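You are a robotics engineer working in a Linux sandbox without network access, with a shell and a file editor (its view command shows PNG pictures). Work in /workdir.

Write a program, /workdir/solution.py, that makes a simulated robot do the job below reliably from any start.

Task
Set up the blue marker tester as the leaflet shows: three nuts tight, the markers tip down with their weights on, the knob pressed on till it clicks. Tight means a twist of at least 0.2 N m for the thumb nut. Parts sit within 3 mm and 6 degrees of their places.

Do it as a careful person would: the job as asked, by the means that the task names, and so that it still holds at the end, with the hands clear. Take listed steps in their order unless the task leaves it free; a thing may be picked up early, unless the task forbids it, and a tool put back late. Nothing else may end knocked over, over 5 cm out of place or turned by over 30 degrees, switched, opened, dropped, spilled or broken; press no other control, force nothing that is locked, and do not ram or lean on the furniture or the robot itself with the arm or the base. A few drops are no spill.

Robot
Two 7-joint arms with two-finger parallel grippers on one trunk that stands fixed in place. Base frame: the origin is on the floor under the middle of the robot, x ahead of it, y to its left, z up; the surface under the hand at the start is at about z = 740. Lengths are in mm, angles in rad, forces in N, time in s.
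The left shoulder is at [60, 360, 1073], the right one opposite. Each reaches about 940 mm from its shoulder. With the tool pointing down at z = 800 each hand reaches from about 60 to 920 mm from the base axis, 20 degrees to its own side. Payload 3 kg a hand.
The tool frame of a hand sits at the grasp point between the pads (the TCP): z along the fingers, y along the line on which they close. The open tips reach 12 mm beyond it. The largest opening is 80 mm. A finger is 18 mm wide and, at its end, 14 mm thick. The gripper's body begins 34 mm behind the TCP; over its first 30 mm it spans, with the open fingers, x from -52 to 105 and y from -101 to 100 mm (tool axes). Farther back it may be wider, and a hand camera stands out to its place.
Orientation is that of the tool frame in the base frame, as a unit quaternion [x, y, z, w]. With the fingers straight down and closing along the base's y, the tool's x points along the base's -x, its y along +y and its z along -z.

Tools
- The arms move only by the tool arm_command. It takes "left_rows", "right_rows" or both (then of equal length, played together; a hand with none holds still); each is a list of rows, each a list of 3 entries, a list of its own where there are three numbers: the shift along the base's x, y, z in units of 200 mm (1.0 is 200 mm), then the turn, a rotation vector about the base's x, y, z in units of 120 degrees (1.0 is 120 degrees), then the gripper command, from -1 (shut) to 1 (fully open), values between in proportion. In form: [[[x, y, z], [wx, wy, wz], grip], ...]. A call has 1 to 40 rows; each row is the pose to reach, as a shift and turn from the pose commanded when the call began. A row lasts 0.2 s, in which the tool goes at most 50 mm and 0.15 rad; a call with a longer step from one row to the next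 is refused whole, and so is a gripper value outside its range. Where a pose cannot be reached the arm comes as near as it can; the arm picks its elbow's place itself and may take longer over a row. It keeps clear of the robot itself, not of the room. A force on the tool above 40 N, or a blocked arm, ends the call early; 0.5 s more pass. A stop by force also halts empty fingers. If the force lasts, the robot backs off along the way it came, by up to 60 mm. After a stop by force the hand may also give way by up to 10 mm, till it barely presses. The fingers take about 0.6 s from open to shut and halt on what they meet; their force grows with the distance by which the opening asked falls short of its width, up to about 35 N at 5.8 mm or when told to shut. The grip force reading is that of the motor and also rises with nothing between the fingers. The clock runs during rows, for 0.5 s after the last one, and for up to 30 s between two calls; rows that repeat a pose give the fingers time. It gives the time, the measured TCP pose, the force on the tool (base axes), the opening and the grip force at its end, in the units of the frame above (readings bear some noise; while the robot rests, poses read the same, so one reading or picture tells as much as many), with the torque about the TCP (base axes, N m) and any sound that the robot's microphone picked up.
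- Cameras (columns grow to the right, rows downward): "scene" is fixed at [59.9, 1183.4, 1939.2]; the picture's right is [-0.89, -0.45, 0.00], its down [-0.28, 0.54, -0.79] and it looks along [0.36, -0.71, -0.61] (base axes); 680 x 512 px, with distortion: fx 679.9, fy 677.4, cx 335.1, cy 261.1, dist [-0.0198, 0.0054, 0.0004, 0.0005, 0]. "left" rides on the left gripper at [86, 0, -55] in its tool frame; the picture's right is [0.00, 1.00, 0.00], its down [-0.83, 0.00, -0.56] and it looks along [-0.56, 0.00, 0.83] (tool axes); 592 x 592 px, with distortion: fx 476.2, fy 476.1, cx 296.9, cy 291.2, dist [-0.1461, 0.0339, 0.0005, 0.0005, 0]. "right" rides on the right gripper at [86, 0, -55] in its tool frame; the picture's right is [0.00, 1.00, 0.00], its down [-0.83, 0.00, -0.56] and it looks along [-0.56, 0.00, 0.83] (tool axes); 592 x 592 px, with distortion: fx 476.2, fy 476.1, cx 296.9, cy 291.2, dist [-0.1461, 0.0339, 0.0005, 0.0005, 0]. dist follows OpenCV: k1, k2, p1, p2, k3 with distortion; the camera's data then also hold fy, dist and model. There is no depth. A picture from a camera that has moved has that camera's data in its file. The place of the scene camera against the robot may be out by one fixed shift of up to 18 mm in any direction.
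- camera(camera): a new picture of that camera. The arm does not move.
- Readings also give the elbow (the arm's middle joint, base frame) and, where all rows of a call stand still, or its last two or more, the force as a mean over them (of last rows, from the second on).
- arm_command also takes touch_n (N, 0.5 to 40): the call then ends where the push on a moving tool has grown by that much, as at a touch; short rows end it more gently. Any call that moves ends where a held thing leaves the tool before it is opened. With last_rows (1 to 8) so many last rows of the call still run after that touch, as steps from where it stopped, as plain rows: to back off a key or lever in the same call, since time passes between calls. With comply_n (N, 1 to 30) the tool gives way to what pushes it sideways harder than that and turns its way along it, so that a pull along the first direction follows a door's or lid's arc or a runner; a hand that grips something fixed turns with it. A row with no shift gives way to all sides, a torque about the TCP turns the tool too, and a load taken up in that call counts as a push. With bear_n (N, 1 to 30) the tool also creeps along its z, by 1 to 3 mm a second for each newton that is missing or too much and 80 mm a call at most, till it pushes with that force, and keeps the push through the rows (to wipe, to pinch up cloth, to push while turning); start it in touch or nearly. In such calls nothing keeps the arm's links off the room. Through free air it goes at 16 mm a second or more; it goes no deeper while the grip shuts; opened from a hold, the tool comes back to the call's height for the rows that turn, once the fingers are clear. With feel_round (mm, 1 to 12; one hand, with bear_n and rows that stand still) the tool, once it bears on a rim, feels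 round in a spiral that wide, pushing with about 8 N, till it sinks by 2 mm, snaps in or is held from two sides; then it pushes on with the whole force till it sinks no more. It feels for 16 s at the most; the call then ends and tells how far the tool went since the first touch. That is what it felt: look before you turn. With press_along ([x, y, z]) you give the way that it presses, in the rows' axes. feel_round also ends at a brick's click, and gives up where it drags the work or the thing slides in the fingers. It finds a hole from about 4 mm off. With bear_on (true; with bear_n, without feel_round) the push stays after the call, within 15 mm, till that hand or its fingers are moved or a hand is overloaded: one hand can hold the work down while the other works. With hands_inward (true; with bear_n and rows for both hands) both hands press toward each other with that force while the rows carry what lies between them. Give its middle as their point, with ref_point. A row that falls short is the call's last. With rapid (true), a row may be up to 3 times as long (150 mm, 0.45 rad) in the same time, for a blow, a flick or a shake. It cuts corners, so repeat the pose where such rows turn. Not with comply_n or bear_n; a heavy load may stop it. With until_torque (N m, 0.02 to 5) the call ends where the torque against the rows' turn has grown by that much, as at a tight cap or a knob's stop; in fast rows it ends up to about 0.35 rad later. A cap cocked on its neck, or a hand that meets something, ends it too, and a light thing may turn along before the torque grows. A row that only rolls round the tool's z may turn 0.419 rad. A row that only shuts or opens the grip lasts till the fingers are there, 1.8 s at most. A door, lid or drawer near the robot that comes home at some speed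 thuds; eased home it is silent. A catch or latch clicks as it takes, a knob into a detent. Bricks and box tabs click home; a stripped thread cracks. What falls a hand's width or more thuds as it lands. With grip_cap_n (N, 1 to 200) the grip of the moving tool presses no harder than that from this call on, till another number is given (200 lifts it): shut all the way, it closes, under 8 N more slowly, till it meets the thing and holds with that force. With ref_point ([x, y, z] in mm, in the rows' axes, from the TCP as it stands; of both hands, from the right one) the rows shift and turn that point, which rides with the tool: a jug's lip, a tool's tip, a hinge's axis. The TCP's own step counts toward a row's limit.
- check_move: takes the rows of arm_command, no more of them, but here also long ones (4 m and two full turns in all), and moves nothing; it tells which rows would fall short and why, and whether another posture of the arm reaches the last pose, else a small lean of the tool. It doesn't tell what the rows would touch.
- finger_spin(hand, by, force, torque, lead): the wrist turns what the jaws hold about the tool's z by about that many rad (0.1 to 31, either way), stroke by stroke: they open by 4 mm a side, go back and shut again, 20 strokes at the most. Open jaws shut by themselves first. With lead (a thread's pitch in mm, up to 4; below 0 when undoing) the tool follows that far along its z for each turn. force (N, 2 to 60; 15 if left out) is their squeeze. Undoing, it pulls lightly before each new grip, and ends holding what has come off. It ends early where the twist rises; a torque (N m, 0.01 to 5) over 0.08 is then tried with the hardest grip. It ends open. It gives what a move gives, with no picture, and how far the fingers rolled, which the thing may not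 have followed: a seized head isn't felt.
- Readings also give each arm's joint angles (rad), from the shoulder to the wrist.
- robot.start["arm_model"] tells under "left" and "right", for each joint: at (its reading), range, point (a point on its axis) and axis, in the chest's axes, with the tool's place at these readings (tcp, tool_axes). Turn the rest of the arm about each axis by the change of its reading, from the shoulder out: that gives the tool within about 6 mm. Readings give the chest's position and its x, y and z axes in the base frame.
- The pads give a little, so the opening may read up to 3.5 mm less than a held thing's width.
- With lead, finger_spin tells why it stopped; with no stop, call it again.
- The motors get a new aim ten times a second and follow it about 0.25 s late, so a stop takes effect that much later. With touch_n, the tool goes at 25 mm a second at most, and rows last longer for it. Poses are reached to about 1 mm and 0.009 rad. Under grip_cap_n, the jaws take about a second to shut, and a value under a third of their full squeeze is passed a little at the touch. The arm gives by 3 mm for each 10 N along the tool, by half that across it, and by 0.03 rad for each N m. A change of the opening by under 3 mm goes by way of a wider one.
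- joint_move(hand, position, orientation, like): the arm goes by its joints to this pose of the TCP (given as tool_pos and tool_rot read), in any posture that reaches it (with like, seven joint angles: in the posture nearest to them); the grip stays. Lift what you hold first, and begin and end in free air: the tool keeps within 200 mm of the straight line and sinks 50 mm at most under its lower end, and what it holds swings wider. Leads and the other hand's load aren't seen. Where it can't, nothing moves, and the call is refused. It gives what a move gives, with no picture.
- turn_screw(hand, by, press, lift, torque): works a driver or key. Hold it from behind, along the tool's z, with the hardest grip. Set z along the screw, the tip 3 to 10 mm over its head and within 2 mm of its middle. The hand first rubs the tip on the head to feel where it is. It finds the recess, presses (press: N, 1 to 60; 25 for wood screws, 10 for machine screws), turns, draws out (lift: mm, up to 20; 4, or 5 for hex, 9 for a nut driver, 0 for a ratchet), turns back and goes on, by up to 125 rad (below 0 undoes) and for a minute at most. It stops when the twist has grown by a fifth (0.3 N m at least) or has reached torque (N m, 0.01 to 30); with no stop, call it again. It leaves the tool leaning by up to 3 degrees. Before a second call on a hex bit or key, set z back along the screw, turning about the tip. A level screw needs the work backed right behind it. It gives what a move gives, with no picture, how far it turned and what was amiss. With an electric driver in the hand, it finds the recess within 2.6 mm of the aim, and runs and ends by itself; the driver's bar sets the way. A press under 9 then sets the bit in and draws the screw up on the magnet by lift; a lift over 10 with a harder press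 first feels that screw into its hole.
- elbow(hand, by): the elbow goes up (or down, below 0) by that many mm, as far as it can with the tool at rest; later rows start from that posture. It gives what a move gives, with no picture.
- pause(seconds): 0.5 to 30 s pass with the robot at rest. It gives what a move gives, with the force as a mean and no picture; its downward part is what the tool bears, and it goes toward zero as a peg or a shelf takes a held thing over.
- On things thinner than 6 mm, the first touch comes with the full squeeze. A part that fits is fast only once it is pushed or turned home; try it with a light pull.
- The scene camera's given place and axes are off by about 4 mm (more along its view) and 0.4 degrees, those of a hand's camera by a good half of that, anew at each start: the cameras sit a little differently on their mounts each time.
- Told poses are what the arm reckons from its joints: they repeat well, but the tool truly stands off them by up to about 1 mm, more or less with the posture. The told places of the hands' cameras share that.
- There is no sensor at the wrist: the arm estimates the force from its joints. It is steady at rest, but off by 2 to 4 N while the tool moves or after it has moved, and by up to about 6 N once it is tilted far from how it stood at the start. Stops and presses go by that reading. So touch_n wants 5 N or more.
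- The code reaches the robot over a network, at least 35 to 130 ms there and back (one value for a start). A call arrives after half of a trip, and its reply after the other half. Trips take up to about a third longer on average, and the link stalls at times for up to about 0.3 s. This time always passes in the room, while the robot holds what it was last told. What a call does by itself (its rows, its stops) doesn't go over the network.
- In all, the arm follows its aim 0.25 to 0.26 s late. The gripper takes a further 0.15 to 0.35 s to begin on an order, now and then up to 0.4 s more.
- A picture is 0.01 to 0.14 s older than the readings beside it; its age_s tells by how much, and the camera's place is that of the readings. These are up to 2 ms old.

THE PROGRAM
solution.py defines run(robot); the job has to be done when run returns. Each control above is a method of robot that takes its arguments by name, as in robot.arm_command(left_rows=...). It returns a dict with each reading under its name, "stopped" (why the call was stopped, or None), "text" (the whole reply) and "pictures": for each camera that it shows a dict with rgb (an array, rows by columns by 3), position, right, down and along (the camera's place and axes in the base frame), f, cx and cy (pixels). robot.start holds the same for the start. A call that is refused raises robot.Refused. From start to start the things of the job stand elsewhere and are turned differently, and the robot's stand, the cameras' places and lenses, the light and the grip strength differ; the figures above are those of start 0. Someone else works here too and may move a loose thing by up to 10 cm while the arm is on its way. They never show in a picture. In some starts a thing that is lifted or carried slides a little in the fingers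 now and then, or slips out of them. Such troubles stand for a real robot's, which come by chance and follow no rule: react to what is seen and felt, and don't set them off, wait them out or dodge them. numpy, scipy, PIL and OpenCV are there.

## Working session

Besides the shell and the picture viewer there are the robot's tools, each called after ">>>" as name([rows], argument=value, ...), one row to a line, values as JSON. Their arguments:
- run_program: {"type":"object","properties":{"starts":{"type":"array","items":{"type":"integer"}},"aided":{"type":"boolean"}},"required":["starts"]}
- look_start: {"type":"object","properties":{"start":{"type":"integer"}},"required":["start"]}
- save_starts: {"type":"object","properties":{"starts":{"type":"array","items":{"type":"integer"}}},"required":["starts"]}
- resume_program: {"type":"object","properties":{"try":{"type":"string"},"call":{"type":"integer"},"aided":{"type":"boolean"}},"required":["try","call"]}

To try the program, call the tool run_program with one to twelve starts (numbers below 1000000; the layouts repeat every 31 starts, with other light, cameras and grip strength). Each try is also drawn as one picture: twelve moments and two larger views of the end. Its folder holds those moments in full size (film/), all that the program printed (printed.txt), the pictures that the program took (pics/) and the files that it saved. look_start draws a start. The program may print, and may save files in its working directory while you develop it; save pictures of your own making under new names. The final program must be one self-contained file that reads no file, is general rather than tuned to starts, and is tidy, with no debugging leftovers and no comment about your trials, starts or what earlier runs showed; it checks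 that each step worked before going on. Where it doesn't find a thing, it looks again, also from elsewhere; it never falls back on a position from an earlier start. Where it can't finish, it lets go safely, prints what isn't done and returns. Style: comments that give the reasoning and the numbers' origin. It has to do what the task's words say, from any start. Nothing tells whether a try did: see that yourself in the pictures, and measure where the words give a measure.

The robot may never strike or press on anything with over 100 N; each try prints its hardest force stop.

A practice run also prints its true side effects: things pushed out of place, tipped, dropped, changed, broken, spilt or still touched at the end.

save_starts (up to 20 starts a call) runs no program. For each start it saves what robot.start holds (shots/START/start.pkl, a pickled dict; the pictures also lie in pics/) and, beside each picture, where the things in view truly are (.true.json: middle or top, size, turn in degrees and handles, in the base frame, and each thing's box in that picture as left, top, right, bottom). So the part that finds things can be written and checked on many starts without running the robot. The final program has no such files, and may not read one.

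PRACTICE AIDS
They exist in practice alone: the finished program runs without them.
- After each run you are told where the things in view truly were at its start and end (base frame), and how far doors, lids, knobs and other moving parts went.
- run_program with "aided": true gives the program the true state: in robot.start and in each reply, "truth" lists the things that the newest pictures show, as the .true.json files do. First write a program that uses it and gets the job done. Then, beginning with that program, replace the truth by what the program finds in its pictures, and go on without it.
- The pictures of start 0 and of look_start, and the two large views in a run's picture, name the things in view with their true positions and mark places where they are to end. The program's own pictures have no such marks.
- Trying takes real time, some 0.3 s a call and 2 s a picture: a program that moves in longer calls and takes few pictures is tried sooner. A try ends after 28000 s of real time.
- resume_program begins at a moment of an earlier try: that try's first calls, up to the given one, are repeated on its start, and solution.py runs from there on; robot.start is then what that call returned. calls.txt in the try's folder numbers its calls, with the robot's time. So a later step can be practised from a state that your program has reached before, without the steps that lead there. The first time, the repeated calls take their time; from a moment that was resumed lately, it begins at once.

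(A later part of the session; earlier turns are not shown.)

>>> run_program(starts=[324,325,326,327,328,329,330,331,332,333,334,335])

```text
start 324: the program ran to its end; ended at 1273 s after 577 calls; force stops 0; side effects: none; picture: runs/050_start324/film.png
truly, at the start (base frame, mm): thrust ring middle [559.0, -66.0, 745.0], turned 13.0 degrees; test disc middle [701.0, -414.0, 750.0], turned -97.0 degrees; pillar middle [720.0, 66.0, 785.0], turned -90.0 degrees; pillar middle [720.0, 20.0, 785.0], turned -90.0 degrees; bridge bar middle [568.0, -204.0, 745.0], turned -88.0 degrees; guide bush middle [874.0, 50.0, 755.0], turned -175.0 degrees; test marker middle [770.0, 18.0, 820.0], turned -90.0 degrees; load weight middle [491.0, 12.0, 754.0], turned 147.0 degrees; guide bush middle [509.0, -237.0, 755.0], turned 135.0 degrees; test marker middle [770.0, -28.0, 820.0], turned -90.0 degrees; load weight middle [601.0, -163.0, 753.0], turned -96.0 degrees; guide bush middle [620.0, 152.0, 755.0], turned 28.0 degrees; test marker middle [768.0, 66.0, 820.0], turned -90.0 degrees; load weight middle [876.0, 121.0, 754.0], turned -3.0 degrees; thumb nut middle [507.0, -124.0, 747.0], turned 164.0 degrees; thumb nut middle [513.0, -323.0, 747.0], turned 135.0 degrees
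truly, at the end (base frame, mm): test disc middle [700.0, -190.0, 800.0], turned -75.0 degrees; pillar middle [742.0, -278.0, 815.0], turned 159.0 degrees; pillar middle [742.0, -102.0, 815.0], turned -30.0 degrees; bridge bar middle [742.0, -190.0, 855.0], turned -90.0 degrees; guide bush middle [742.0, -230.0, 859.0], turned 69.0 degrees; test marker middle [741.0, -150.0, 862.0], turned -113.0 degrees; load weight middle [740.0, -151.0, 928.0], turned 123.0 degrees; guide bush middle [742.0, -150.0, 859.0], turned 136.0 degrees; test marker middle [742.0, -191.0, 862.0], turned -157.0 degrees; load weight middle [741.0, -231.0, 928.0], turned 93.0 degrees; guide bush middle [742.0, -190.0, 859.0], turned -10.0 degrees; test marker middle [742.0, -231.0, 862.0], turned -75.0 degrees; load weight middle [741.0, -192.0, 928.0], turned -26.0 degrees; thumb nut middle [700.0, -190.0, 817.0], turned 118.0 degrees; thumb nut middle [742.0, -102.0, 867.0], turned 103.0 degrees; thumb nut middle [742.0, -278.0, 867.0], turned -158.0 degrees
Looking again: the bar slipped out of the left hand.
Fitted the knob.
Fitted the thrust ring.
Fitted the disc.
Fitted the nut on the spindle.
Fitted the left pillar.
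Fitted the right pillar.
Fitted the bar.
Looking again: the nut slipped out of the right hand.
Fitted the left nut.
Fitted the right nut.
Fitted the left bush.
Fitted the middle bush.
Fitted the right bush.
Fitted the black marker.
Fitted the blue marker.
Fitted the red marker.
Fitted the left weight.
Fitted the middle weight.
Looking again: the weight slipped out of the right hand.
Fitted the right weight.
The tester is set up.

start 325: the program ran to its end; ended at 1239 s after 561 calls; force stops 0; side effects: none; picture: runs/050_start325/film.png
truly, at the start (base frame, mm): thrust ring middle [800.0, 71.0, 748.0], turned -168.0 degrees; test disc middle [493.0, -210.0, 750.0], turned 21.0 degrees; pillar middle [733.0, 256.0, 785.0], turned -92.0 degrees; pillar middle [731.0, 210.0, 785.0], turned -92.0 degrees; bridge bar middle [501.0, -68.0, 745.0], turned 176.0 degrees; guide bush middle [591.0, 354.0, 755.0], turned -142.0 degrees; test marker middle [781.0, 207.0, 820.0], turned -92.0 degrees; load weight middle [514.0, 129.0, 754.0], turned -28.0 degrees; guide bush middle [603.0, -81.0, 765.0], turned -89.0 degrees; test marker middle [780.0, 161.0, 820.0], turned -92.0 degrees; load weight middle [457.0, 160.0, 754.0], turned -89.0 degrees; guide bush middle [707.0, 163.0, 765.0], turned -161.0 degrees; test marker middle [781.0, 254.0, 820.0], turned -92.0 degrees; load weight middle [651.0, 341.0, 754.0], turned -98.0 degrees; thumb nut middle [501.0, 271.0, 747.0], turned -137.0 degrees; thumb nut middle [542.0, 2.0, 747.0], turned 154.0 degrees
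truly, at the end (base frame, mm): test disc middle [700.0, 10.0, 800.0], turned 36.0 degrees; pillar middle [742.0, -78.0, 815.0], turned -135.0 degrees; pillar middle [742.0, 98.0, 815.0], turned 164.0 degrees; bridge bar middle [742.0, 10.0, 855.0], turned -90.0 degrees; guide bush middle [742.0, -30.0, 859.0], turned -173.0 degrees; test marker middle [742.0, 50.0, 862.0], turned -45.0 degrees; load weight middle [741.0, 50.0, 928.0], turned -51.0 degrees; guide bush middle [742.0, 11.0, 859.0], turned -15.0 degrees; test marker middle [742.0, 11.0, 862.0], turned -67.0 degrees; load weight middle [741.0, 12.0, 928.0], turned -59.0 degrees; guide bush middle [742.0, 50.0, 859.0], turned 162.0 degrees; test marker middle [741.0, -30.0, 862.0], turned -127.0 degrees; load weight middle [740.0, -30.0, 928.0], turned -172.0 degrees; thumb nut middle [742.0, -78.0, 867.0], turned 172.0 degrees; thumb nut middle [700.0, 10.0, 817.0], turned 161.0 degrees; thumb nut middle [742.0, 98.0, 867.0], turned 155.0 degrees
Looking again: the knob is not where it was.
Fitted the knob.
Fitted the thrust ring.
Fitted the disc.
Fitted the nut on the spindle.
Fitted the left pillar.
Fitted the right pillar.
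Fitted the bar.
Fitted the left nut.
Fitted the right nut.
Fitted the left bush.
Fitted the middle bush.
Fitted the right bush.
Fitted the black marker.
Fitted the blue marker.
Fitted the red marker.
Fitted the red marker.
Fitted the left weight.
Fitted the middle weight.
Fitted the right weight.
The tester is set up.

start 326: the program ran to its end; ended at 1493 s after 679 calls; force stops 0; side effects: none; picture: runs/050_start326/film.png
truly, at the start (base frame, mm): thrust ring middle [838.0, 79.0, 745.0], turned 65.0 degrees; test disc middle [628.0, -425.0, 750.0], turned -39.0 degrees; pillar middle [720.0, 66.0, 785.0], turned -90.0 degrees; pillar middle [720.0, 20.0, 785.0], turned -90.0 degrees; bridge bar middle [553.0, -178.0, 745.0], turned -92.0 degrees; guide bush middle [469.0, -196.0, 755.0], turned 122.0 degrees; test marker middle [770.0, 18.0, 820.0], turned -90.0 degrees; load weight middle [590.0, -180.0, 753.0], turned -94.0 degrees; guide bush middle [797.0, 138.0, 755.0], turned 42.0 degrees; test marker middle [770.0, -28.0, 820.0], turned -90.0 degrees; load weight middle [797.0, -182.0, 754.0], turned -25.0 degrees; guide bush middle [795.0, -339.0, 755.0], turned -138.0 degrees; test marker middle [768.0, 66.0, 820.0], turned -90.0 degrees; load weight middle [485.0, 31.0, 754.0], turned 29.0 degrees; thumb nut middle [469.0, -132.0, 747.0], turned 153.0 degrees; thumb nut middle [738.0, 175.0, 747.0], turned 162.0 degrees
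truly, at the end (base frame, mm): test disc middle [700.0, -190.0, 800.0], turned -31.0 degrees; pillar middle [742.0, -278.0, 815.0], turned 158.0 degrees; pillar middle [742.0, -102.0, 815.0], turned 150.0 degrees; bridge bar middle [742.0, -189.0, 855.0], turned -90.0 degrees; guide bush middle [742.0, -190.0, 859.0], turned 122.0 degrees; test marker middle [742.0, -151.0, 862.0], turned -121.0 degrees; load weight middle [740.0, -232.0, 928.0], turned -64.0 degrees; guide bush middle [742.0, -230.0, 859.0], turned -33.0 degrees; test marker middle [741.0, -190.0, 862.0], turned -112.0 degrees; load weight middle [742.0, -152.0, 928.0], turned 35.0 degrees; guide bush middle [742.0, -150.0, 859.0], turned -70.0 degrees; test marker middle [742.0, -230.0, 862.0], turned -68.0 degrees; load weight middle [740.0, -191.0, 928.0], turned 52.0 degrees; thumb nut middle [742.0, -102.0, 867.0], turned 104.0 degrees; thumb nut middle [742.0, -278.0, 867.0], turned 94.0 degrees; thumb nut middle [700.0, -190.0, 817.0], turned 52.0 degrees
Fitted the knob.
Fitted the thrust ring.
Fitted the disc.
Fitted the nut on the spindle.
Fitted the left pillar.
Fitted the right pillar.
Fitted the bar.
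Fitted the left nut.
Fitted the right nut.
Fitted the left bush.
Fitted the middle bush.
Looking again: the bush slipped out of the left hand.
Fitted the right bush.
Fitted the black marker.
Fitted the blue marker.
Fitted the red marker.
Fitted the left weight.
Fitted the middle weight.
Fitted the right weight.
Fitted the right weight.
Fitted the right weight.
The tester is set up.

start 327: the program ran to its end; ended at 1183 s after 546 calls; force stops 0; side effects: none; picture: runs/050_start327/film.png
truly, at the start (base frame, mm): thrust ring middle [591.0, 224.0, 745.0], turned -50.0 degrees; test disc middle [707.0, -375.0, 750.0], turned 87.0 degrees; pillar middle [720.0, 116.0, 785.0], turned -90.0 degrees; pillar middle [720.0, 70.0, 785.0], turned -90.0 degrees; bridge bar middle [555.0, -256.0, 745.0], turned -93.0 degrees; guide bush middle [647.0, 190.0, 755.0], turned -52.0 degrees; test marker middle [770.0, 70.0, 820.0], turned -90.0 degrees; load weight middle [469.0, -118.0, 754.0], turned -62.0 degrees; guide bush middle [513.0, 159.0, 755.0], turned 180.0 degrees; test marker middle [770.0, 25.0, 820.0], turned -90.0 degrees; load weight middle [527.0, -43.0, 754.0], turned 49.0 degrees; guide bush middle [567.0, -266.0, 765.0], turned -19.0 degrees; test marker middle [768.0, 116.0, 820.0], turned -90.0 degrees; load weight middle [703.0, -12.0, 760.0], turned -156.0 degrees; thumb nut middle [460.0, 38.0, 747.0], turned -146.0 degrees; thumb nut middle [427.0, -54.0, 747.0], turned -67.0 degrees
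truly, at the end (base frame, mm): test disc middle [701.0, -140.0, 800.0], turned 118.0 degrees; pillar middle [742.0, -228.0, 815.0], turned -172.0 degrees; bridge bar middle [742.0, -139.0, 855.0], turned -90.0 degrees; load weight middle [742.0, -142.0, 928.0], turned -47.0 degrees; test marker middle [742.0, -140.0, 862.0], turned -79.0 degrees; guide bush middle [742.0, -180.0, 859.0], turned -20.0 degrees; test marker middle [742.0, -180.0, 862.0], turned -76.0 degrees; load weight middle [743.0, -181.0, 928.0], turned -44.0 degrees; thumb nut middle [742.0, -228.0, 867.0], turned 152.0 degrees; thumb nut middle [700.0, -140.0, 817.0], turned 78.0 degrees; speed knob middle [642.0, -222.0, 789.0], turned 38.0 degrees; ink core middle [590.0, -504.0, 794.0], turned -90.0 degrees; marker barrel middle [590.0, -552.0, 790.0], turned -90.0 degrees; ink core middle [640.0, -504.0, 794.0], turned -90.0 degrees; wiper tray middle [585.0, 540.0, 755.0], turned -90.0 degrees; marker barrel middle [640.0, -552.0, 790.0], turned -90.0 degrees
Looking again: the bar slipped out of the right hand.
Fitted the knob.
Fitted the thrust ring.
Fitted the disc.
Fitted the nut on the spindle.
Fitted the left pillar.
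Fitted the right pillar.
Fitted the bar.
Fitted the left nut.
Fitted the right nut.
Fitted the left bush.
Fitted the middle bush.
Fitted the right bush.
Fitted the black marker.
Fitted the blue marker.
Fitted the red marker.
Fitted the left weight.
Fitted the middle weight.
Fitted the right weight.
The tester is set up.

start 328: the program ran to its end; ended at 1335 s after 585 calls; force stops 0; side effects: none; picture: runs/050_start328/film.png
truly, at the start (base frame, mm): thrust ring middle [653.0, 10.0, 745.0], turned 111.0 degrees; test disc middle [583.0, -311.0, 750.0], turned 37.0 degrees; pillar middle [770.0, 166.0, 785.0], turned -90.0 degrees; pillar middle [770.0, 120.0, 785.0], turned -90.0 degrees; bridge bar middle [604.0, -97.0, 745.0], turned -91.0 degrees; guide bush middle [443.0, 7.0, 755.0], turned 81.0 degrees; test marker middle [820.0, 118.0, 820.0], turned -90.0 degrees; load weight middle [925.0, 204.0, 754.0], turned -33.0 degrees; guide bush middle [593.0, -42.0, 765.0], turned -85.0 degrees; test marker middle [820.0, 72.0, 820.0], turned -90.0 degrees; load weight middle [615.0, 230.0, 754.0], turned 130.0 degrees; guide bush middle [544.0, 153.0, 755.0], turned -66.0 degrees; test marker middle [818.0, 166.0, 820.0], turned -90.0 degrees; load weight middle [539.0, -135.0, 754.0], turned -134.0 degrees; thumb nut middle [686.0, 90.0, 757.0], turned -119.0 degrees; thumb nut middle [589.0, 14.0, 752.0], turned 131.0 degrees
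truly, at the end (base frame, mm): test disc middle [750.0, -90.0, 800.0], turned 43.0 degrees; pillar middle [792.0, -178.0, 815.0], turned -15.0 degrees; pillar middle [792.0, -2.0, 815.0], turned 172.0 degrees; bridge bar middle [792.0, -89.0, 855.0], turned -90.0 degrees; guide bush middle [792.0, -130.0, 859.0], turned 50.0 degrees; test marker middle [792.0, -50.0, 862.0], turned -29.0 degrees; load weight middle [792.0, -132.0, 928.0], turned -108.0 degrees; guide bush middle [792.0, -50.0, 859.0], turned -116.0 degrees; test marker middle [792.0, -91.0, 862.0], turned -67.0 degrees; load weight middle [792.0, -92.0, 928.0], turned 101.0 degrees; guide bush middle [792.0, -90.0, 859.0], turned -71.0 degrees; test marker middle [792.0, -130.0, 862.0], turned -38.0 degrees; load weight middle [792.0, -51.0, 928.0], turned -172.0 degrees; thumb nut middle [750.0, -90.0, 817.0], turned -77.0 degrees; thumb nut middle [792.0, -2.0, 867.0], turned 58.0 degrees; thumb nut middle [792.0, -178.0, 867.0], turned -82.0 degrees
Fitted the knob.
Fitted the thrust ring.
Fitted the disc.
Fitted the nut on the spindle.
Fitted the left pillar.
Fitted the right pillar.
Fitted the bar.
Looking again: the nut slipped out of the right hand.
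Fitted the left nut.
Fitted the right nut.
Fitted the left bush.
Fitted the middle bush.
Fitted the right bush.
Fitted the black marker.
Fitted the blue marker.
Fitted the red marker.
Fitted the black marker.
Fitted the left weight.
Fitted the middle weight.
Fitted the right weight.
Fitted the middle weight.
The tester is set up.

start 329: the program ran to its end; ended at 1331 s after 605 calls; force stops 0; side effects: none; picture: runs/050_start329/film.png
truly, at the start (base frame, mm): thrust ring middle [536.0, 98.0, 745.0], turned 175.0 degrees; test disc middle [666.0, -387.0, 750.0], turned -179.0 degrees; pillar middle [770.0, 116.0, 785.0], turned -90.0 degrees; pillar middle [770.0, 70.0, 785.0], turned -90.0 degrees; bridge bar middle [622.0, -197.0, 745.0], turned -81.0 degrees; guide bush middle [528.0, -88.0, 755.0], turned -128.0 degrees; test marker middle [820.0, 69.0, 820.0], turned -90.0 degrees; load weight middle [847.0, -22.0, 754.0], turned 168.0 degrees; guide bush middle [642.0, -140.0, 755.0], turned 176.0 degrees; test marker middle [820.0, 23.0, 820.0], turned -90.0 degrees; load weight middle [833.0, 232.0, 754.0], turned -150.0 degrees; guide bush middle [620.0, 100.0, 765.0], turned 107.0 degrees; test marker middle [818.0, 116.0, 820.0], turned -90.0 degrees; load weight middle [882.0, 150.0, 754.0], turned 145.0 degrees; thumb nut middle [668.0, 149.0, 752.0], turned -64.0 degrees; thumb nut middle [664.0, -286.0, 752.0], turned 171.0 degrees
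truly, at the end (base frame, mm): test disc middle [750.0, -140.0, 800.0], turned -67.0 degrees; pillar middle [792.0, -228.0, 815.0], turned -45.0 degrees; pillar middle [792.0, -52.0, 815.0], turned -16.0 degrees; bridge bar middle [792.0, -140.0, 855.0], turned -90.0 degrees; guide bush middle [792.0, -140.0, 859.0], turned -135.0 degrees; test marker middle [792.0, -99.0, 862.0], turned -37.0 degrees; load weight middle [792.0, -141.0, 928.0], turned 144.0 degrees; guide bush middle [792.0, -99.0, 859.0], turned -126.0 degrees; test marker middle [792.0, -140.0, 862.0], turned -68.0 degrees; load weight middle [793.0, -181.0, 928.0], turned 165.0 degrees; guide bush middle [792.0, -180.0, 859.0], turned 93.0 degrees; test marker middle [792.0, -180.0, 862.0], turned -61.0 degrees; load weight middle [791.0, -98.0, 928.0], turned 162.0 degrees; thumb nut middle [792.0, -228.0, 868.0], turned -70.0 degrees; thumb nut middle [792.0, -52.0, 867.0], turned -178.0 degrees; thumb nut middle [750.0, -140.0, 817.0], turned -92.0 degrees
Looking again: the knob is not where it was.
Fitted the knob.
Fitted the thrust ring.
Fitted the disc.
Fitted the nut on the spindle.
Fitted the left pillar.
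Fitted the right pillar.
Fitted the bar.
Fitted the left nut.
Fitted the right nut.
Fitted the left bush.
Fitted the middle bush.
Fitted the right bush.
Fitted the black marker.
Fitted the blue marker.
Fitted the red marker.
Fitted the left weight.
Fitted the middle weight.
Fitted the right weight.
Fitted the left weight.
The tester is set up.

start 330: the program ran to its end; ended at 1353 s after 638 calls; force stops 0; side effects: none; picture: runs/050_start330/film.png
truly, at the start (base frame, mm): thrust ring middle [628.0, -35.0, 752.0], turned 66.0 degrees; test disc middle [686.0, -373.0, 750.0], turned 102.0 degrees; pillar middle [770.0, 116.0, 785.0], turned -90.0 degrees; pillar middle [770.0, 70.0, 785.0], turned -90.0 degrees; bridge bar middle [610.0, -140.0, 745.0], turned -90.0 degrees; guide bush middle [505.0, -153.0, 755.0], turned -66.0 degrees; test marker middle [820.0, 69.0, 820.0], turned -90.0 degrees; load weight middle [509.0, 108.0, 754.0], turned 81.0 degrees; guide bush middle [767.0, 246.0, 755.0], turned 150.0 degrees; test marker middle [820.0, 23.0, 820.0], turned -90.0 degrees; load weight middle [597.0, -194.0, 764.0], turned 143.0 degrees; guide bush middle [526.0, -228.0, 755.0], turned -30.0 degrees; test marker middle [818.0, 116.0, 820.0], turned -90.0 degrees; load weight middle [562.0, -130.0, 753.0], turned -90.0 degrees; thumb nut middle [787.0, 167.0, 747.0], turned -135.0 degrees; thumb nut middle [705.0, 203.0, 747.0], turned 148.0 degrees
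truly, at the end (base frame, mm): test disc middle [751.0, -140.0, 800.0], turned 117.0 degrees; bridge bar middle [792.0, -139.0, 855.0], turned -90.0 degrees; test marker middle [792.0, -100.0, 862.0], turned -37.0 degrees; test marker middle [791.0, -140.0, 862.0], turned -68.0 degrees; load weight middle [793.0, -182.0, 928.0], turned -12.0 degrees; thumb nut middle [792.0, -228.0, 867.0], turned 90.0 degrees; thumb nut middle [750.0, -140.0, 817.0], turned -120.0 degrees; speed knob middle [692.0, -222.0, 789.0], turned -98.0 degrees; ink core middle [640.0, -504.0, 794.0], turned -90.0 degrees; marker barrel middle [640.0, -552.0, 790.0], turned -90.0 degrees; ink core middle [690.0, -504.0, 794.0], turned -90.0 degrees; wiper tray middle [635.0, 540.0, 755.0], turned -90.0 degrees; marker barrel middle [690.0, -552.0, 790.0], turned -90.0 degrees; ink core middle [740.0, -504.0, 794.0], turned -90.0 degrees; marker barrel middle [740.0, -552.0, 790.0], turned -90.0 degrees; barrel holder middle [715.0, -528.0, 752.0], turned -90.0 degrees
Fitted the knob.
Fitted the thrust ring.
Fitted the disc.
Looking again: the nut is not where it was.
Fitted the nut on the spindle.
Fitted the left pillar.
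Fitted the right pillar.
Fitted the bar.
Fitted the left nut.
Fitted the right nut.
Fitted the left bush.
Fitted the middle bush.
Fitted the right bush.
Fitted the black marker.
Fitted the blue marker.
Fitted the red marker.
Fitted the left weight.
Fitted the middle weight.
Fitted the right weight.
Fitted the right weight.
Fitted the right weight.
Fitted the middle weight.
Fitted the right weight.
Fitted the middle weight.
The tester is set up.

start 331: the program ran to its end; ended at 1499 s after 693 calls; force stops 0; side effects: none; picture: runs/050_start331/film.png
truly, at the start (base frame, mm): thrust ring middle [557.0, -161.0, 755.0], turned -152.0 degrees; test disc middle [673.0, -423.0, 750.0], turned 147.0 degrees; pillar middle [720.0, 66.0, 785.0], turned -90.0 degrees; pillar middle [720.0, 20.0, 785.0], turned -90.0 degrees; bridge bar middle [560.0, -190.0, 745.0], turned -90.0 degrees; guide bush middle [731.0, 179.0, 755.0], turned -8.0 degrees; test marker middle [770.0, 19.0, 820.0], turned -90.0 degrees; load weight middle [606.0, -200.0, 754.0], turned -69.0 degrees; guide bush middle [605.0, -107.0, 755.0], turned 136.0 degrees; test marker middle [770.0, -27.0, 820.0], turned -90.0 degrees; load weight middle [575.0, 133.0, 754.0], turned 10.0 degrees; guide bush middle [857.0, 92.0, 755.0], turned 105.0 degrees; test marker middle [768.0, 66.0, 820.0], turned -90.0 degrees; load weight middle [800.0, -212.0, 753.0], turned -45.0 degrees; thumb nut middle [450.0, -296.0, 747.0], turned -107.0 degrees; thumb nut middle [800.0, 136.0, 747.0], turned 168.0 degrees
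truly, at the end (base frame, mm): test disc middle [700.0, -190.0, 800.0], turned 175.0 degrees; pillar middle [742.0, -278.0, 815.0], turned 160.0 degrees; pillar middle [742.0, -102.0, 815.0], turned -53.0 degrees; bridge bar middle [742.0, -189.0, 855.0], turned -90.0 degrees; guide bush middle [742.0, -190.0, 859.0], turned 41.0 degrees; test marker middle [742.0, -149.0, 862.0], turned -113.0 degrees; load weight middle [740.0, -150.0, 928.0], turned -25.0 degrees; guide bush middle [742.0, -149.0, 859.0], turned -151.0 degrees; test marker middle [742.0, -190.0, 862.0], turned -144.0 degrees; load weight middle [741.0, -190.0, 928.0], turned -35.0 degrees; guide bush middle [742.0, -230.0, 859.0], turned -176.0 degrees; test marker middle [741.0, -230.0, 862.0], turned -113.0 degrees; load weight middle [740.0, -229.0, 928.0], turned -175.0 degrees; thumb nut middle [742.0, -102.0, 867.0], turned -114.0 degrees; thumb nut middle [742.0, -278.0, 867.0], turned 102.0 degrees; thumb nut middle [700.0, -190.0, 817.0], turned -150.0 degrees
Fitted the knob.
Looking again: the ring is not where it was.
Fitted the thrust ring.
Fitted the disc.
Fitted the nut on the spindle.
Fitted the left pillar.
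Fitted the right pillar.
Fitted the bar.
Fitted the left nut.
Fitted the right nut.
Fitted the left bush.
Fitted the middle bush.
Looking again: the bush slipped out of the left hand.
Fitted the right bush.
Fitted the black marker.
Fitted the blue marker.
Fitted the red marker.
Fitted the left weight.
Fitted the middle weight.
Fitted the right weight.
Fitted the left weight.
Fitted the middle weight.
The tester is set up.

start 332: the program ran to its end; ended at 1510 s after 630 calls; force stops 0; side effects: none; picture: runs/050_start332/film.png
truly, at the start (base frame, mm): thrust ring middle [627.0, -124.0, 755.0], turned -86.0 degrees; test disc middle [753.0, -309.0, 750.0], turned -111.0 degrees; pillar middle [770.0, 166.0, 785.0], turned -90.0 degrees; pillar middle [770.0, 120.0, 785.0], turned -90.0 degrees; bridge bar middle [610.0, -90.0, 745.0], turned -90.0 degrees; guide bush middle [613.0, 234.0, 755.0], turned -83.0 degrees; test marker middle [820.0, 119.0, 820.0], turned -90.0 degrees; load weight middle [647.0, -4.0, 753.0], turned 91.0 degrees; guide bush middle [695.0, 40.0, 761.0], turned -160.0 degrees; test marker middle [820.0, 73.0, 820.0], turned -90.0 degrees; load weight middle [490.0, -21.0, 754.0], turned -30.0 degrees; guide bush middle [859.0, 58.0, 755.0], turned -75.0 degrees; test marker middle [818.0, 166.0, 820.0], turned -90.0 degrees; load weight middle [911.0, 274.0, 754.0], turned 50.0 degrees; thumb nut middle [558.0, -184.0, 747.0], turned 135.0 degrees; thumb nut middle [552.0, 20.0, 747.0], turned 148.0 degrees
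truly, at the end (base frame, mm): test disc middle [750.0, -90.0, 800.0], turned -96.0 degrees; pillar middle [792.0, -178.0, 815.0], turned -106.0 degrees; pillar middle [792.0, -2.0, 815.0], turned -105.0 degrees; bridge bar middle [792.0, -89.0, 855.0], turned -90.0 degrees; guide bush middle [792.0, -50.0, 859.0], turned -81.0 degrees; test marker middle [792.0, -50.0, 862.0], turned -31.0 degrees; load weight middle [793.0, -132.0, 928.0], turned 169.0 degrees; guide bush middle [792.0, -90.0, 859.0], turned -180.0 degrees; test marker middle [792.0, -90.0, 862.0], turned -67.0 degrees; load weight middle [791.0, -51.0, 928.0], turned -75.0 degrees; guide bush middle [792.0, -130.0, 859.0], turned 86.0 degrees; test marker middle [792.0, -130.0, 862.0], turned -31.0 degrees; load weight middle [791.0, -92.0, 928.0], turned -10.0 degrees; thumb nut middle [750.0, -90.0, 817.0], turned 116.0 degrees; thumb nut middle [792.0, -2.0, 867.0], turned 87.0 degrees; thumb nut middle [792.0, -178.0, 867.0], turned -96.0 degrees
Fitted the knob.
Looking again: the ring slipped out of the right hand.
Fitted the thrust ring.
Fitted the disc.
Fitted the nut on the spindle.
Fitted the left pillar.
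Fitted the right pillar.
Fitted the bar.
Fitted the left nut.
Fitted the right nut.
Fitted the left bush.
Fitted the middle bush.
Fitted the right bush.
Fitted the black marker.
Fitted the blue marker.
Fitted the red marker.
Fitted the left weight.
Fitted the middle weight.
Fitted the right weight.
The tester is set up.

start 333: the program ran to its end; ended at 1116 s after 533 calls; force stops 0; side effects: none; picture: runs/050_start333/film.png
truly, at the start (base frame, mm): thrust ring middle [838.0, 181.0, 745.0], turned -145.0 degrees; test disc middle [721.0, -368.0, 750.0], turned -107.0 degrees; pillar middle [770.0, 116.0, 785.0], turned -90.0 degrees; pillar middle [770.0, 70.0, 785.0], turned -90.0 degrees; bridge bar middle [480.0, 95.0, 745.0], turned -77.0 degrees; guide bush middle [601.0, -191.0, 755.0], turned -2.0 degrees; test marker middle [820.0, 68.0, 820.0], turned -90.0 degrees; load weight middle [558.0, 117.0, 754.0], turned 31.0 degrees; guide bush middle [693.0, 246.0, 755.0], turned 140.0 degrees; test marker middle [820.0, 22.0, 820.0], turned -90.0 degrees; load weight middle [782.0, 199.0, 754.0], turned -69.0 degrees; guide bush middle [693.0, 105.0, 765.0], turned -161.0 degrees; test marker middle [818.0, 116.0, 820.0], turned -90.0 degrees; load weight middle [850.0, -126.0, 754.0], turned -130.0 degrees; thumb nut middle [618.0, -110.0, 747.0], turned 93.0 degrees; thumb nut middle [617.0, 216.0, 747.0], turned -134.0 degrees
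truly, at the end (base frame, mm): test disc middle [750.0, -140.0, 800.0], turned -91.0 degrees; pillar middle [792.0, -228.0, 815.0], turned 0.0 degrees; pillar middle [792.0, -52.0, 815.0], turned -21.0 degrees; bridge bar middle [792.0, -139.0, 855.0], turned -90.0 degrees; guide bush middle [792.0, -100.0, 859.0], turned 5.0 degrees; test marker middle [792.0, -101.0, 862.0], turned -38.0 degrees; load weight middle [791.0, -142.0, 928.0], turned 39.0 degrees; guide bush middle [792.0, -180.0, 859.0], turned -4.0 degrees; test marker middle [792.0, -140.0, 862.0], turned -67.0 degrees; load weight middle [790.0, -181.0, 928.0], turned -84.0 degrees; guide bush middle [792.0, -140.0, 859.0], turned -178.0 degrees; test marker middle [791.0, -180.0, 862.0], turned -61.0 degrees; load weight middle [792.0, -101.0, 928.0], turned -33.0 degrees; thumb nut middle [750.0, -140.0, 817.0], turned 100.0 degrees; thumb nut middle [792.0, -228.0, 867.0], turned -162.0 degrees; thumb nut middle [792.0, -52.0, 867.0], turned 179.0 degrees
Fitted the knob.
Fitted the thrust ring.
Fitted the disc.
Fitted the nut on the spindle.
Fitted the left pillar.
Fitted the right pillar.
Fitted the bar.
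Fitted the left nut.
Fitted the right nut.
Fitted the left bush.
Fitted the middle bush.
Fitted the right bush.
Fitted the black marker.
Fitted the blue marker.
Fitted the red marker.
Fitted the left weight.
Fitted the middle weight.
Fitted the right weight.
Fitted the middle weight.
Fitted the right weight.
The tester is set up.

start 334: the program ran to its end; ended at 1098 s after 497 calls; force stops 0; side effects: none; picture: runs/050_start334/film.png
truly, at the start (base frame, mm): thrust ring middle [803.0, 223.0, 745.0], turned 116.0 degrees; test disc middle [611.0, -312.0, 750.0], turned 92.0 degrees; pillar middle [720.0, 166.0, 785.0], turned -90.0 degrees; pillar middle [720.0, 120.0, 785.0], turned -90.0 degrees; bridge bar middle [560.0, -90.0, 745.0], turned -90.0 degrees; guide bush middle [508.0, 88.0, 755.0], turned -108.0 degrees; test marker middle [770.0, 118.0, 820.0], turned -90.0 degrees; load weight middle [659.0, 301.0, 754.0], turned 11.0 degrees; guide bush middle [426.0, 13.0, 755.0], turned -97.0 degrees; test marker middle [770.0, 72.0, 820.0], turned -90.0 degrees; load weight middle [606.0, -96.0, 754.0], turned -174.0 degrees; guide bush middle [532.0, 238.0, 755.0], turned 11.0 degrees; test marker middle [768.0, 166.0, 820.0], turned -90.0 degrees; load weight middle [510.0, 161.0, 753.0], turned -84.0 degrees; thumb nut middle [615.0, 246.0, 747.0], turned 135.0 degrees; thumb nut middle [455.0, 120.0, 747.0], turned -135.0 degrees
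truly, at the end (base frame, mm): test disc middle [700.0, -90.0, 800.0], turned 105.0 degrees; pillar middle [742.0, -178.0, 815.0], turned 83.0 degrees; pillar middle [742.0, -2.0, 815.0], turned -98.0 degrees; bridge bar middle [742.0, -89.0, 855.0], turned -90.0 degrees; guide bush middle [742.0, -50.0, 859.0], turned -130.0 degrees; test marker middle [741.0, -50.0, 862.0], turned -52.0 degrees; load weight middle [740.0, -91.0, 928.0], turned -108.0 degrees; guide bush middle [742.0, -90.0, 859.0], turned -116.0 degrees; test marker middle [741.0, -90.0, 862.0], turned -97.0 degrees; load weight middle [741.0, -51.0, 928.0], turned -106.0 degrees; guide bush middle [742.0, -129.0, 859.0], turned -25.0 degrees; test marker middle [742.0, -130.0, 862.0], turned -120.0 degrees; load weight middle [741.0, -130.0, 928.0], turned 116.0 degrees; thumb nut middle [742.0, -178.0, 867.0], turned 125.0 degrees; thumb nut middle [742.0, -2.0, 867.0], turned -157.0 degrees; thumb nut middle [700.0, -90.0, 817.0], turned -136.0 degrees
Fitted the knob.
Looking again: the ring is not where it was.
Fitted the thrust ring.
Fitted the disc.
Fitted the nut on the spindle.
Fitted the left pillar.
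Fitted the right pillar.
Fitted the bar.
Fitted the left nut.
Fitted the right nut.
Fitted the left bush.
Fitted the middle bush.
Fitted the right bush.
Fitted the black marker.
Fitted the blue marker.
Fitted the red marker.
Fitted the left weight.
Fitted the middle weight.
Fitted the right weight.
The tester is set up.

start 335: the program ran to its end; ended at 1472 s after 672 calls; force stops 0; side effects: none; picture: runs/050_start335/film.png
truly, at the start (base frame, mm): thrust ring middle [786.0, 78.0, 745.0], turned -100.0 degrees; test disc middle [757.0, -466.0, 750.0], turned 69.0 degrees; pillar middle [770.0, 16.0, 785.0], turned -90.0 degrees; pillar middle [770.0, -30.0, 785.0], turned -90.0 degrees; bridge bar middle [606.0, -252.0, 745.0], turned -98.0 degrees; guide bush middle [627.0, -230.0, 765.0], turned 152.0 degrees; test marker middle [820.0, -31.0, 820.0], turned -90.0 degrees; load weight middle [500.0, -168.0, 754.0], turned -168.0 degrees; guide bush middle [646.0, -319.0, 755.0], turned 123.0 degrees; test marker middle [820.0, -77.0, 820.0], turned -90.0 degrees; load weight middle [774.0, 136.0, 754.0], turned 107.0 degrees; guide bush middle [650.0, -164.0, 759.0], turned 64.0 degrees; test marker middle [818.0, 16.0, 820.0], turned -90.0 degrees; load weight middle [863.0, -303.0, 753.0], turned -86.0 degrees; thumb nut middle [636.0, 92.0, 747.0], turned 94.0 degrees; thumb nut middle [897.0, 79.0, 747.0], turned -90.0 degrees
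truly, at the end (base frame, mm): test disc middle [751.0, -240.0, 800.0], turned 92.0 degrees; pillar middle [792.0, -328.0, 815.0], turned -164.0 degrees; pillar middle [792.0, -152.0, 815.0], turned 165.0 degrees; bridge bar middle [792.0, -239.0, 855.0], turned -90.0 degrees; guide bush middle [792.0, -279.0, 859.0], turned -172.0 degrees; test marker middle [792.0, -200.0, 862.0], turned -97.0 degrees; load weight middle [793.0, -201.0, 928.0], turned -175.0 degrees; guide bush middle [792.0, -200.0, 859.0], turned 145.0 degrees; test marker middle [792.0, -240.0, 862.0], turned -76.0 degrees; load weight middle [792.0, -241.0, 928.0], turned 55.0 degrees; guide bush middle [792.0, -239.0, 859.0], turned 129.0 degrees; test marker middle [792.0, -280.0, 862.0], turned -67.0 degrees; load weight middle [791.0, -282.0, 928.0], turned -72.0 degrees; thumb nut middle [792.0, -152.0, 867.0], turned 54.0 degrees; thumb nut middle [792.0, -328.0, 867.0], turned -47.0 degrees; thumb nut middle [750.0, -240.0, 817.0], turned -164.0 degrees
Fitted the knob.
Fitted the thrust ring.
Fitted the disc.
Fitted the nut on the spindle.
Fitted the left pillar.
Fitted the right pillar.
Fitted the bar.
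Fitted the left nut.
Fitted the right nut.
Looking again: the bush is not where it was.
Fitted the left bush.
Fitted the middle bush.
Fitted the right bush.
Fitted the black marker.
Fitted the blue marker.
Fitted the red marker.
Fitted the left weight.
Fitted the middle weight.
Fitted the right weight.
The tester is set up.
```

View /workdir/runs/050_start330/film.png

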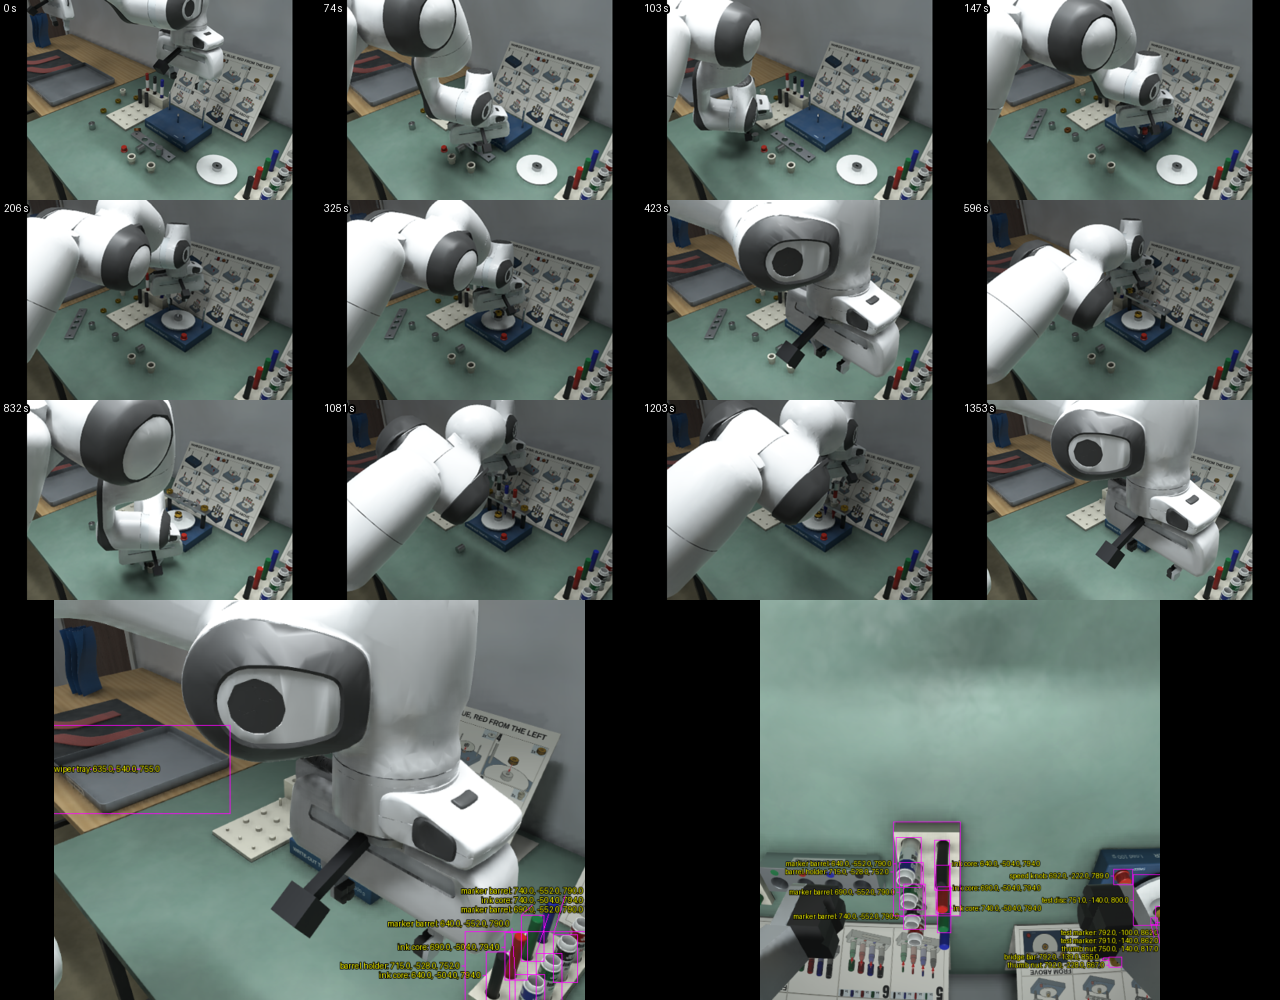

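```bash
cd /workdir && cmp solution.py runs/050_start330/solution.py && cmp solution.py bak/final_1452.py && echo same; ls runs/050_start329 runs/050_start329/film; ls runs/050_start329/pics | tail -5; grep -n "class Final" -A40 dev.py; grep -n "def twist" -B2 -A28 solution.py; cat /tmp/sheet.py
```

```text
same
runs/050_start329:
calls.txt
film
film.png
pics
printed.txt
solution.py

runs/050_start329/film:
00_0s.png
01_71s.png
02_97s.png
03_148s.png
04_232s.png
05_297s.png
06_428s.png
07_554s.png
08_767s.png
09_1056s.png
10_1173s.png
11_1331s.png
652_right.png
654_right.json
654_right.png
656_right.json
656_right.png
42:class Final:
43-    """Pictures of a run without the footer."""
44-    def __init__(s,run):
45-        s.dir=f'/workdir/runs/{run}/pics/'; s.names=sorted(os.path.basename(f)[:-4] for f in glob.glob(s.dir+'*.png'))
46-        s.names=[n for n in s.names if not n.endswith('scene') and not n.startswith('000')]
47-        s.cams={}
48-        for h in SIDES:
49-            P=[s.pic(n) for n in s.names if n.endswith(h)][:6]
50-            s.cams[h]=true_mount(P[:3],80)[0],colour_cast(P)
51-    def pic(s,n):
52-        d=json.load(open(s.dir+n+'.json')); d['rgb']=cv2.imread(s.dir+n+'.png')[:,:,::-1].copy(); return d
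53-    def name(s,k): return next(n for n in s.names if int(n[:3])==k)
54-    def tool(s,k): return told(s.pic(s.name(k)))@NOMINAL_MOUNT.inverse()
55-    def view(s,k,width=80,*blind):
56-        n=s.name(k); m,c=s.cams[n[4:]]; t=s.tool(k)
57-        return View(s.pic(n),t@m,c,[*map(t,finger_hulls(width)),*blind])
58-    def between(s,a,b): return [int(n[:3]) for n in s.names if a<=int(n[:3])<=b]
1654-        self.play((down + down[-1:] + self.regrip_rows(down[-1][0], angle)) * strokes)
1655-
1656:    def twist(self, angle, torque):
1657-        """One stroke on a nut, slow enough for the torque to read true. Tells whether it met the torque."""
1658-        start = self.pose
1659-        met = self.play(roll_rows(start, -angle, 0, SLOW_ROLL), until_torque=torque)
1660-        self.play(self.regrip_rows(self.pose, sweep(self.side, start, self.pose)[1]))
1661-        return bool(met)
1662-
1663-    def set_fingers(self, opening):
1664-        self.play([(self.pose, opening)])
1665-
1666-    def let_go(self):
1667-        """Opens the fingers a little, and draws them off along their own line."""
1668-        self.thing = None
1669-        self.set_fingers(self.width + RELEASE + 1)
1670-        self.move(self.pose.shifted(20 * approach(self.pose.R)), 8)
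1671-
1672-    def way(self, room, end, opening, pace):
1673-        """The rows that go up, across and down. The arm lags, so it rests for a row or two at each corner."""
1674-        start = self.pose
1675-        widths = sorted([self.width, self.width if opening is None else opening])
1676-        corners, rows = [start, *route(room, self.side, start, end, *widths, self.bulk), end], []
1677-        for i, (here, there) in enumerate(zip(corners, corners[1:])):
1678-            if i % 2:
1679-                rows += self.leg(here, there, pace, opening)
1680-            elif np.linalg.norm(there.p - here.p) > 0.5:
1681-                rows += rows[-1:] + self.leg(here, there, min(pace, 20), opening if i else None)
1682-            else:
1683-                continue
1684-            rows += rows[-1:]
import sys,glob,cv2,numpy as np,os
run=sys.argv[1]; a,b=int(sys.argv[2]),int(sys.argv[3]); size=int(sys.argv[4]) if len(sys.argv)>4 else 360
fs=[f for f in sorted(glob.glob(f'/workdir/runs/{run}/pics/*.png')) if a<=int(os.path.basename(f)[:3])<=b]
ims=[]
for f in fs:
    im=cv2.resize(cv2.imread(f),(size,size),interpolation=cv2.INTER_AREA); im=(255*(im/255)**0.75).astype(np.uint8)
    cv2.putText(im,os.path.basename(f)[:-4],(4,16),0,0.55,(0,255,255),2); ims.append(im)
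n=min(len(ims),1500//size)
while len(ims)%n: ims.append(np.zeros_like(ims[0]))
cv2.imwrite('/tmp/g.png',np.vstack([np.hstack(ims[i:i+n]) for i in range(0,len(ims),n)]))
```

```bash
cd /workdir && export OMP_NUM_THREADS=1 && cat > /tmp/last.py <<'E'
import glob,cv2,numpy as np,os
ims=[]
runs=sorted(glob.glob('/workdir/runs/049_*')+glob.glob('/workdir/runs/050_*'))
for r in runs:
    fs=sorted(glob.glob(r+'/pics/*.png')); f=fs[-2]
    im=cv2.imread(f)[60:500,76:516]; im=cv2.resize(im,(370,370),interpolation=cv2.INTER_AREA); im=(255*(im/255)**0.7).astype(np.uint8)
    cv2.putText(im,r[-3:],(4,18),0,0.6,(0,255,255),2); ims.append(im)
cv2.imwrite('/tmp/g.png',np.vstack([np.hstack(ims[i:i+4]) for i in range(0,16,4)]))
E
python /tmp/last.py; head -5 runs/050_start329/calls.txt; sed -n 1,41p dev.py; grep -n "^def leaflet" -A32 solution.py
```

```text
1 2.2 s arm_command
2 4.0 s arm_command
3 7.3 s arm_command
4 7.4 s camera
5 7.5 s camera
import glob,pickle,time,sys
from dv import *
for _f in sorted(glob.glob('/workdir/src/s*.py')): exec(compile(open(_f).read(),_f,'exec'))
np.set_printoptions(precision=2,suppress=True,linewidth=200)
def told(p): 
    U,_,V=np.linalg.svd(np.array([p['right'],p['down'],p['along']]).T); return Pose(p['position'],U@V)
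def toolpose(d): return Pose(d['state'][d['hand']+'_tool_pos'],Rot.from_quat(d['state'][d['hand']+'_tool_rot']).as_matrix())
def overlay(view,items,centre=None,half=100,zoom=3,gamma=0.75,size=None,label=None,cover=None):
    im=view.rgb
    if centre is None: c=np.array([296,296]); half=296
    else: c=np.clip(view.project(centre),-200,800).round().astype(int)
    if size: zoom=size/(2*half)
    M=np.array([[zoom,0,(half-c[0]+.5)*zoom-.5],[0,zoom,(half-c[1]+.5)*zoom-.5]],float); n=int(round(2*half*zoom))
    o=cv2.warpAffine(im,M,(n,n),flags=cv2.INTER_CUBIC); o=(255*(o/max(np.percentile(o,99.5),60)).clip(0,1)**gamma).astype(np.uint8).copy()
    for k,(shape,pose) in enumerate(items):
        _,uv,_=view.outline(shape,pose,cover)
        for q in uv@M[:,:2].T+M[:,2]: cv2.circle(o,(int(q[0]*16),int(q[1]*16)),14,[(255,0,255),(255,255,0),(0,255,255)][k%3],-1,cv2.LINE_AA,4)
    if label: cv2.putText(o,label,(3,14),0,0.45,(255,255,255))
    return o
def tpose(t):
    return Pose(t['centre'],about_z(t['yaw']))
MOUNTS={k:Pose(*v) for k,v in pickle.load(open('/workdir/mounts0.pkl','rb')).items()}
def views_of(n,D,mounts=None):
    casts={h:colour_cast([d['pic'] for d in D[:12] if d['hand']==h]) for h in ('left','right') if any(d['hand']==h for d in D[:12])}
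    out=[]
    for d in D:
        tool=toolpose(d); h=d['hand']
        out.append(View(d['pic'],tool@(mounts[h] if mounts else MOUNTS[n,h]),casts[h],[tool(p) for p in finger_hulls(d['state'][h+'_grip_width'])]))
    return out
def load_run(name):
    S=pickle.load(open(f'/workdir/runs/{name}/shots.pkl','rb'))
    for d in S['shots']:
        d['pic']['rgb']=cv2.imdecode(d['pic']['rgb'],1); d['tool']=Pose(*d['tool'])
    S['ground']=cv2.imdecode(S['ground'],-1).astype(np.float32)+TABLE
    return S
def shot_view(S,i,*blind):
    d=S['shots'][i]; p,R,cast=S['cams'][d['hand']]
    return View(d['pic'],d['tool']@Pose(p,R),cast,[*map(d['tool'],finger_hulls(d['width'])),*blind])
def shot_things(d): return [Thing(globals()[k.upper()],Pose(p,R),c,l,f) for k,p,R,c,l,f in d['things']]
def by_call(S,c): return min(range(len(S['shots'])),key=lambda i:abs(S['shots'][i]['call']-c))
import json,os
535:def leaflet():
536-    """The leaflet's steps 2 to 10. It asks for the markers black, blue, red from the left."""
537-    hands, thirds = ('left', 'right'), ('left', 'middle', 'right')
538-    return [Step('the knob', KNOB, SHAFT, 9, SHAFT_TOP),
539-            Step('the thrust ring', RING, SPINDLE, 5, SPINDLE_TOP),
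540-            Step('the disc', DISC, SPINDLE, 20, SPINDLE_TOP),
541-            Step('the nut on the spindle', NUT, SPINDLE, 37.5, SPINDLE_TOP),
542-            *(Step(f'the {name} pillar', PILLAR, at, 35, STUD_TOP) for name, at in zip(hands, STUDS)),
543-            Step('the bar', BAR, GUIDES[1], 75, STUD_TOP),
544-            *(Step(f'the {name} nut', NUT, at, 87.5, STUD_TOP) for name, at in zip(hands, STUDS)),
545-            *(Step(f'the {name} bush', BUSH, at, 79, 80, BAR) for name, at in zip(thirds, GUIDES)),
546-            *(Step(f'the {colour} marker', MARKER, at, 82, 94, BUSH, colour) for colour, at in zip(('black', 'blue', 'red'), GUIDES)),
547-            *(Step(f'the {name} weight', WEIGHT, at, 148, 148, MARKER) for name, at in zip(thirds, GUIDES))]
548-
549-
550-# ---------------------------------------------------------------- the hand
551-
552-# The hand camera's place on the hand, from the robot's description.
553-NOMINAL_MOUNT = Pose([86, 0, -55], np.array([[0, 1, 0], unit([-0.8277, 0, -0.5613]), unit([-0.5613, 0, 0.8277])]).T)
554-
555-
556-def finger_hulls(opening):
557-    """Corner points round each finger, in the tool frame."""
558-    sections = (9.2, 0, 14, 10), (9.2, 0, 15, -8), (11, 2, 28, -24), (13, 2, 30, -38)
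559-    return [np.array([(x, side * (opening / 2 + y), z) for half, inner, outer, z in sections
560-                      for x in (-half, half) for y in (inner, outer)]) for side in (1, -1)]
561-
562-
563-class FingerLines:
564-    """The edges of the finger tips that the hand's own camera sees well."""
565-    cut = False
566-
567-    def __init__(self, opening):
```

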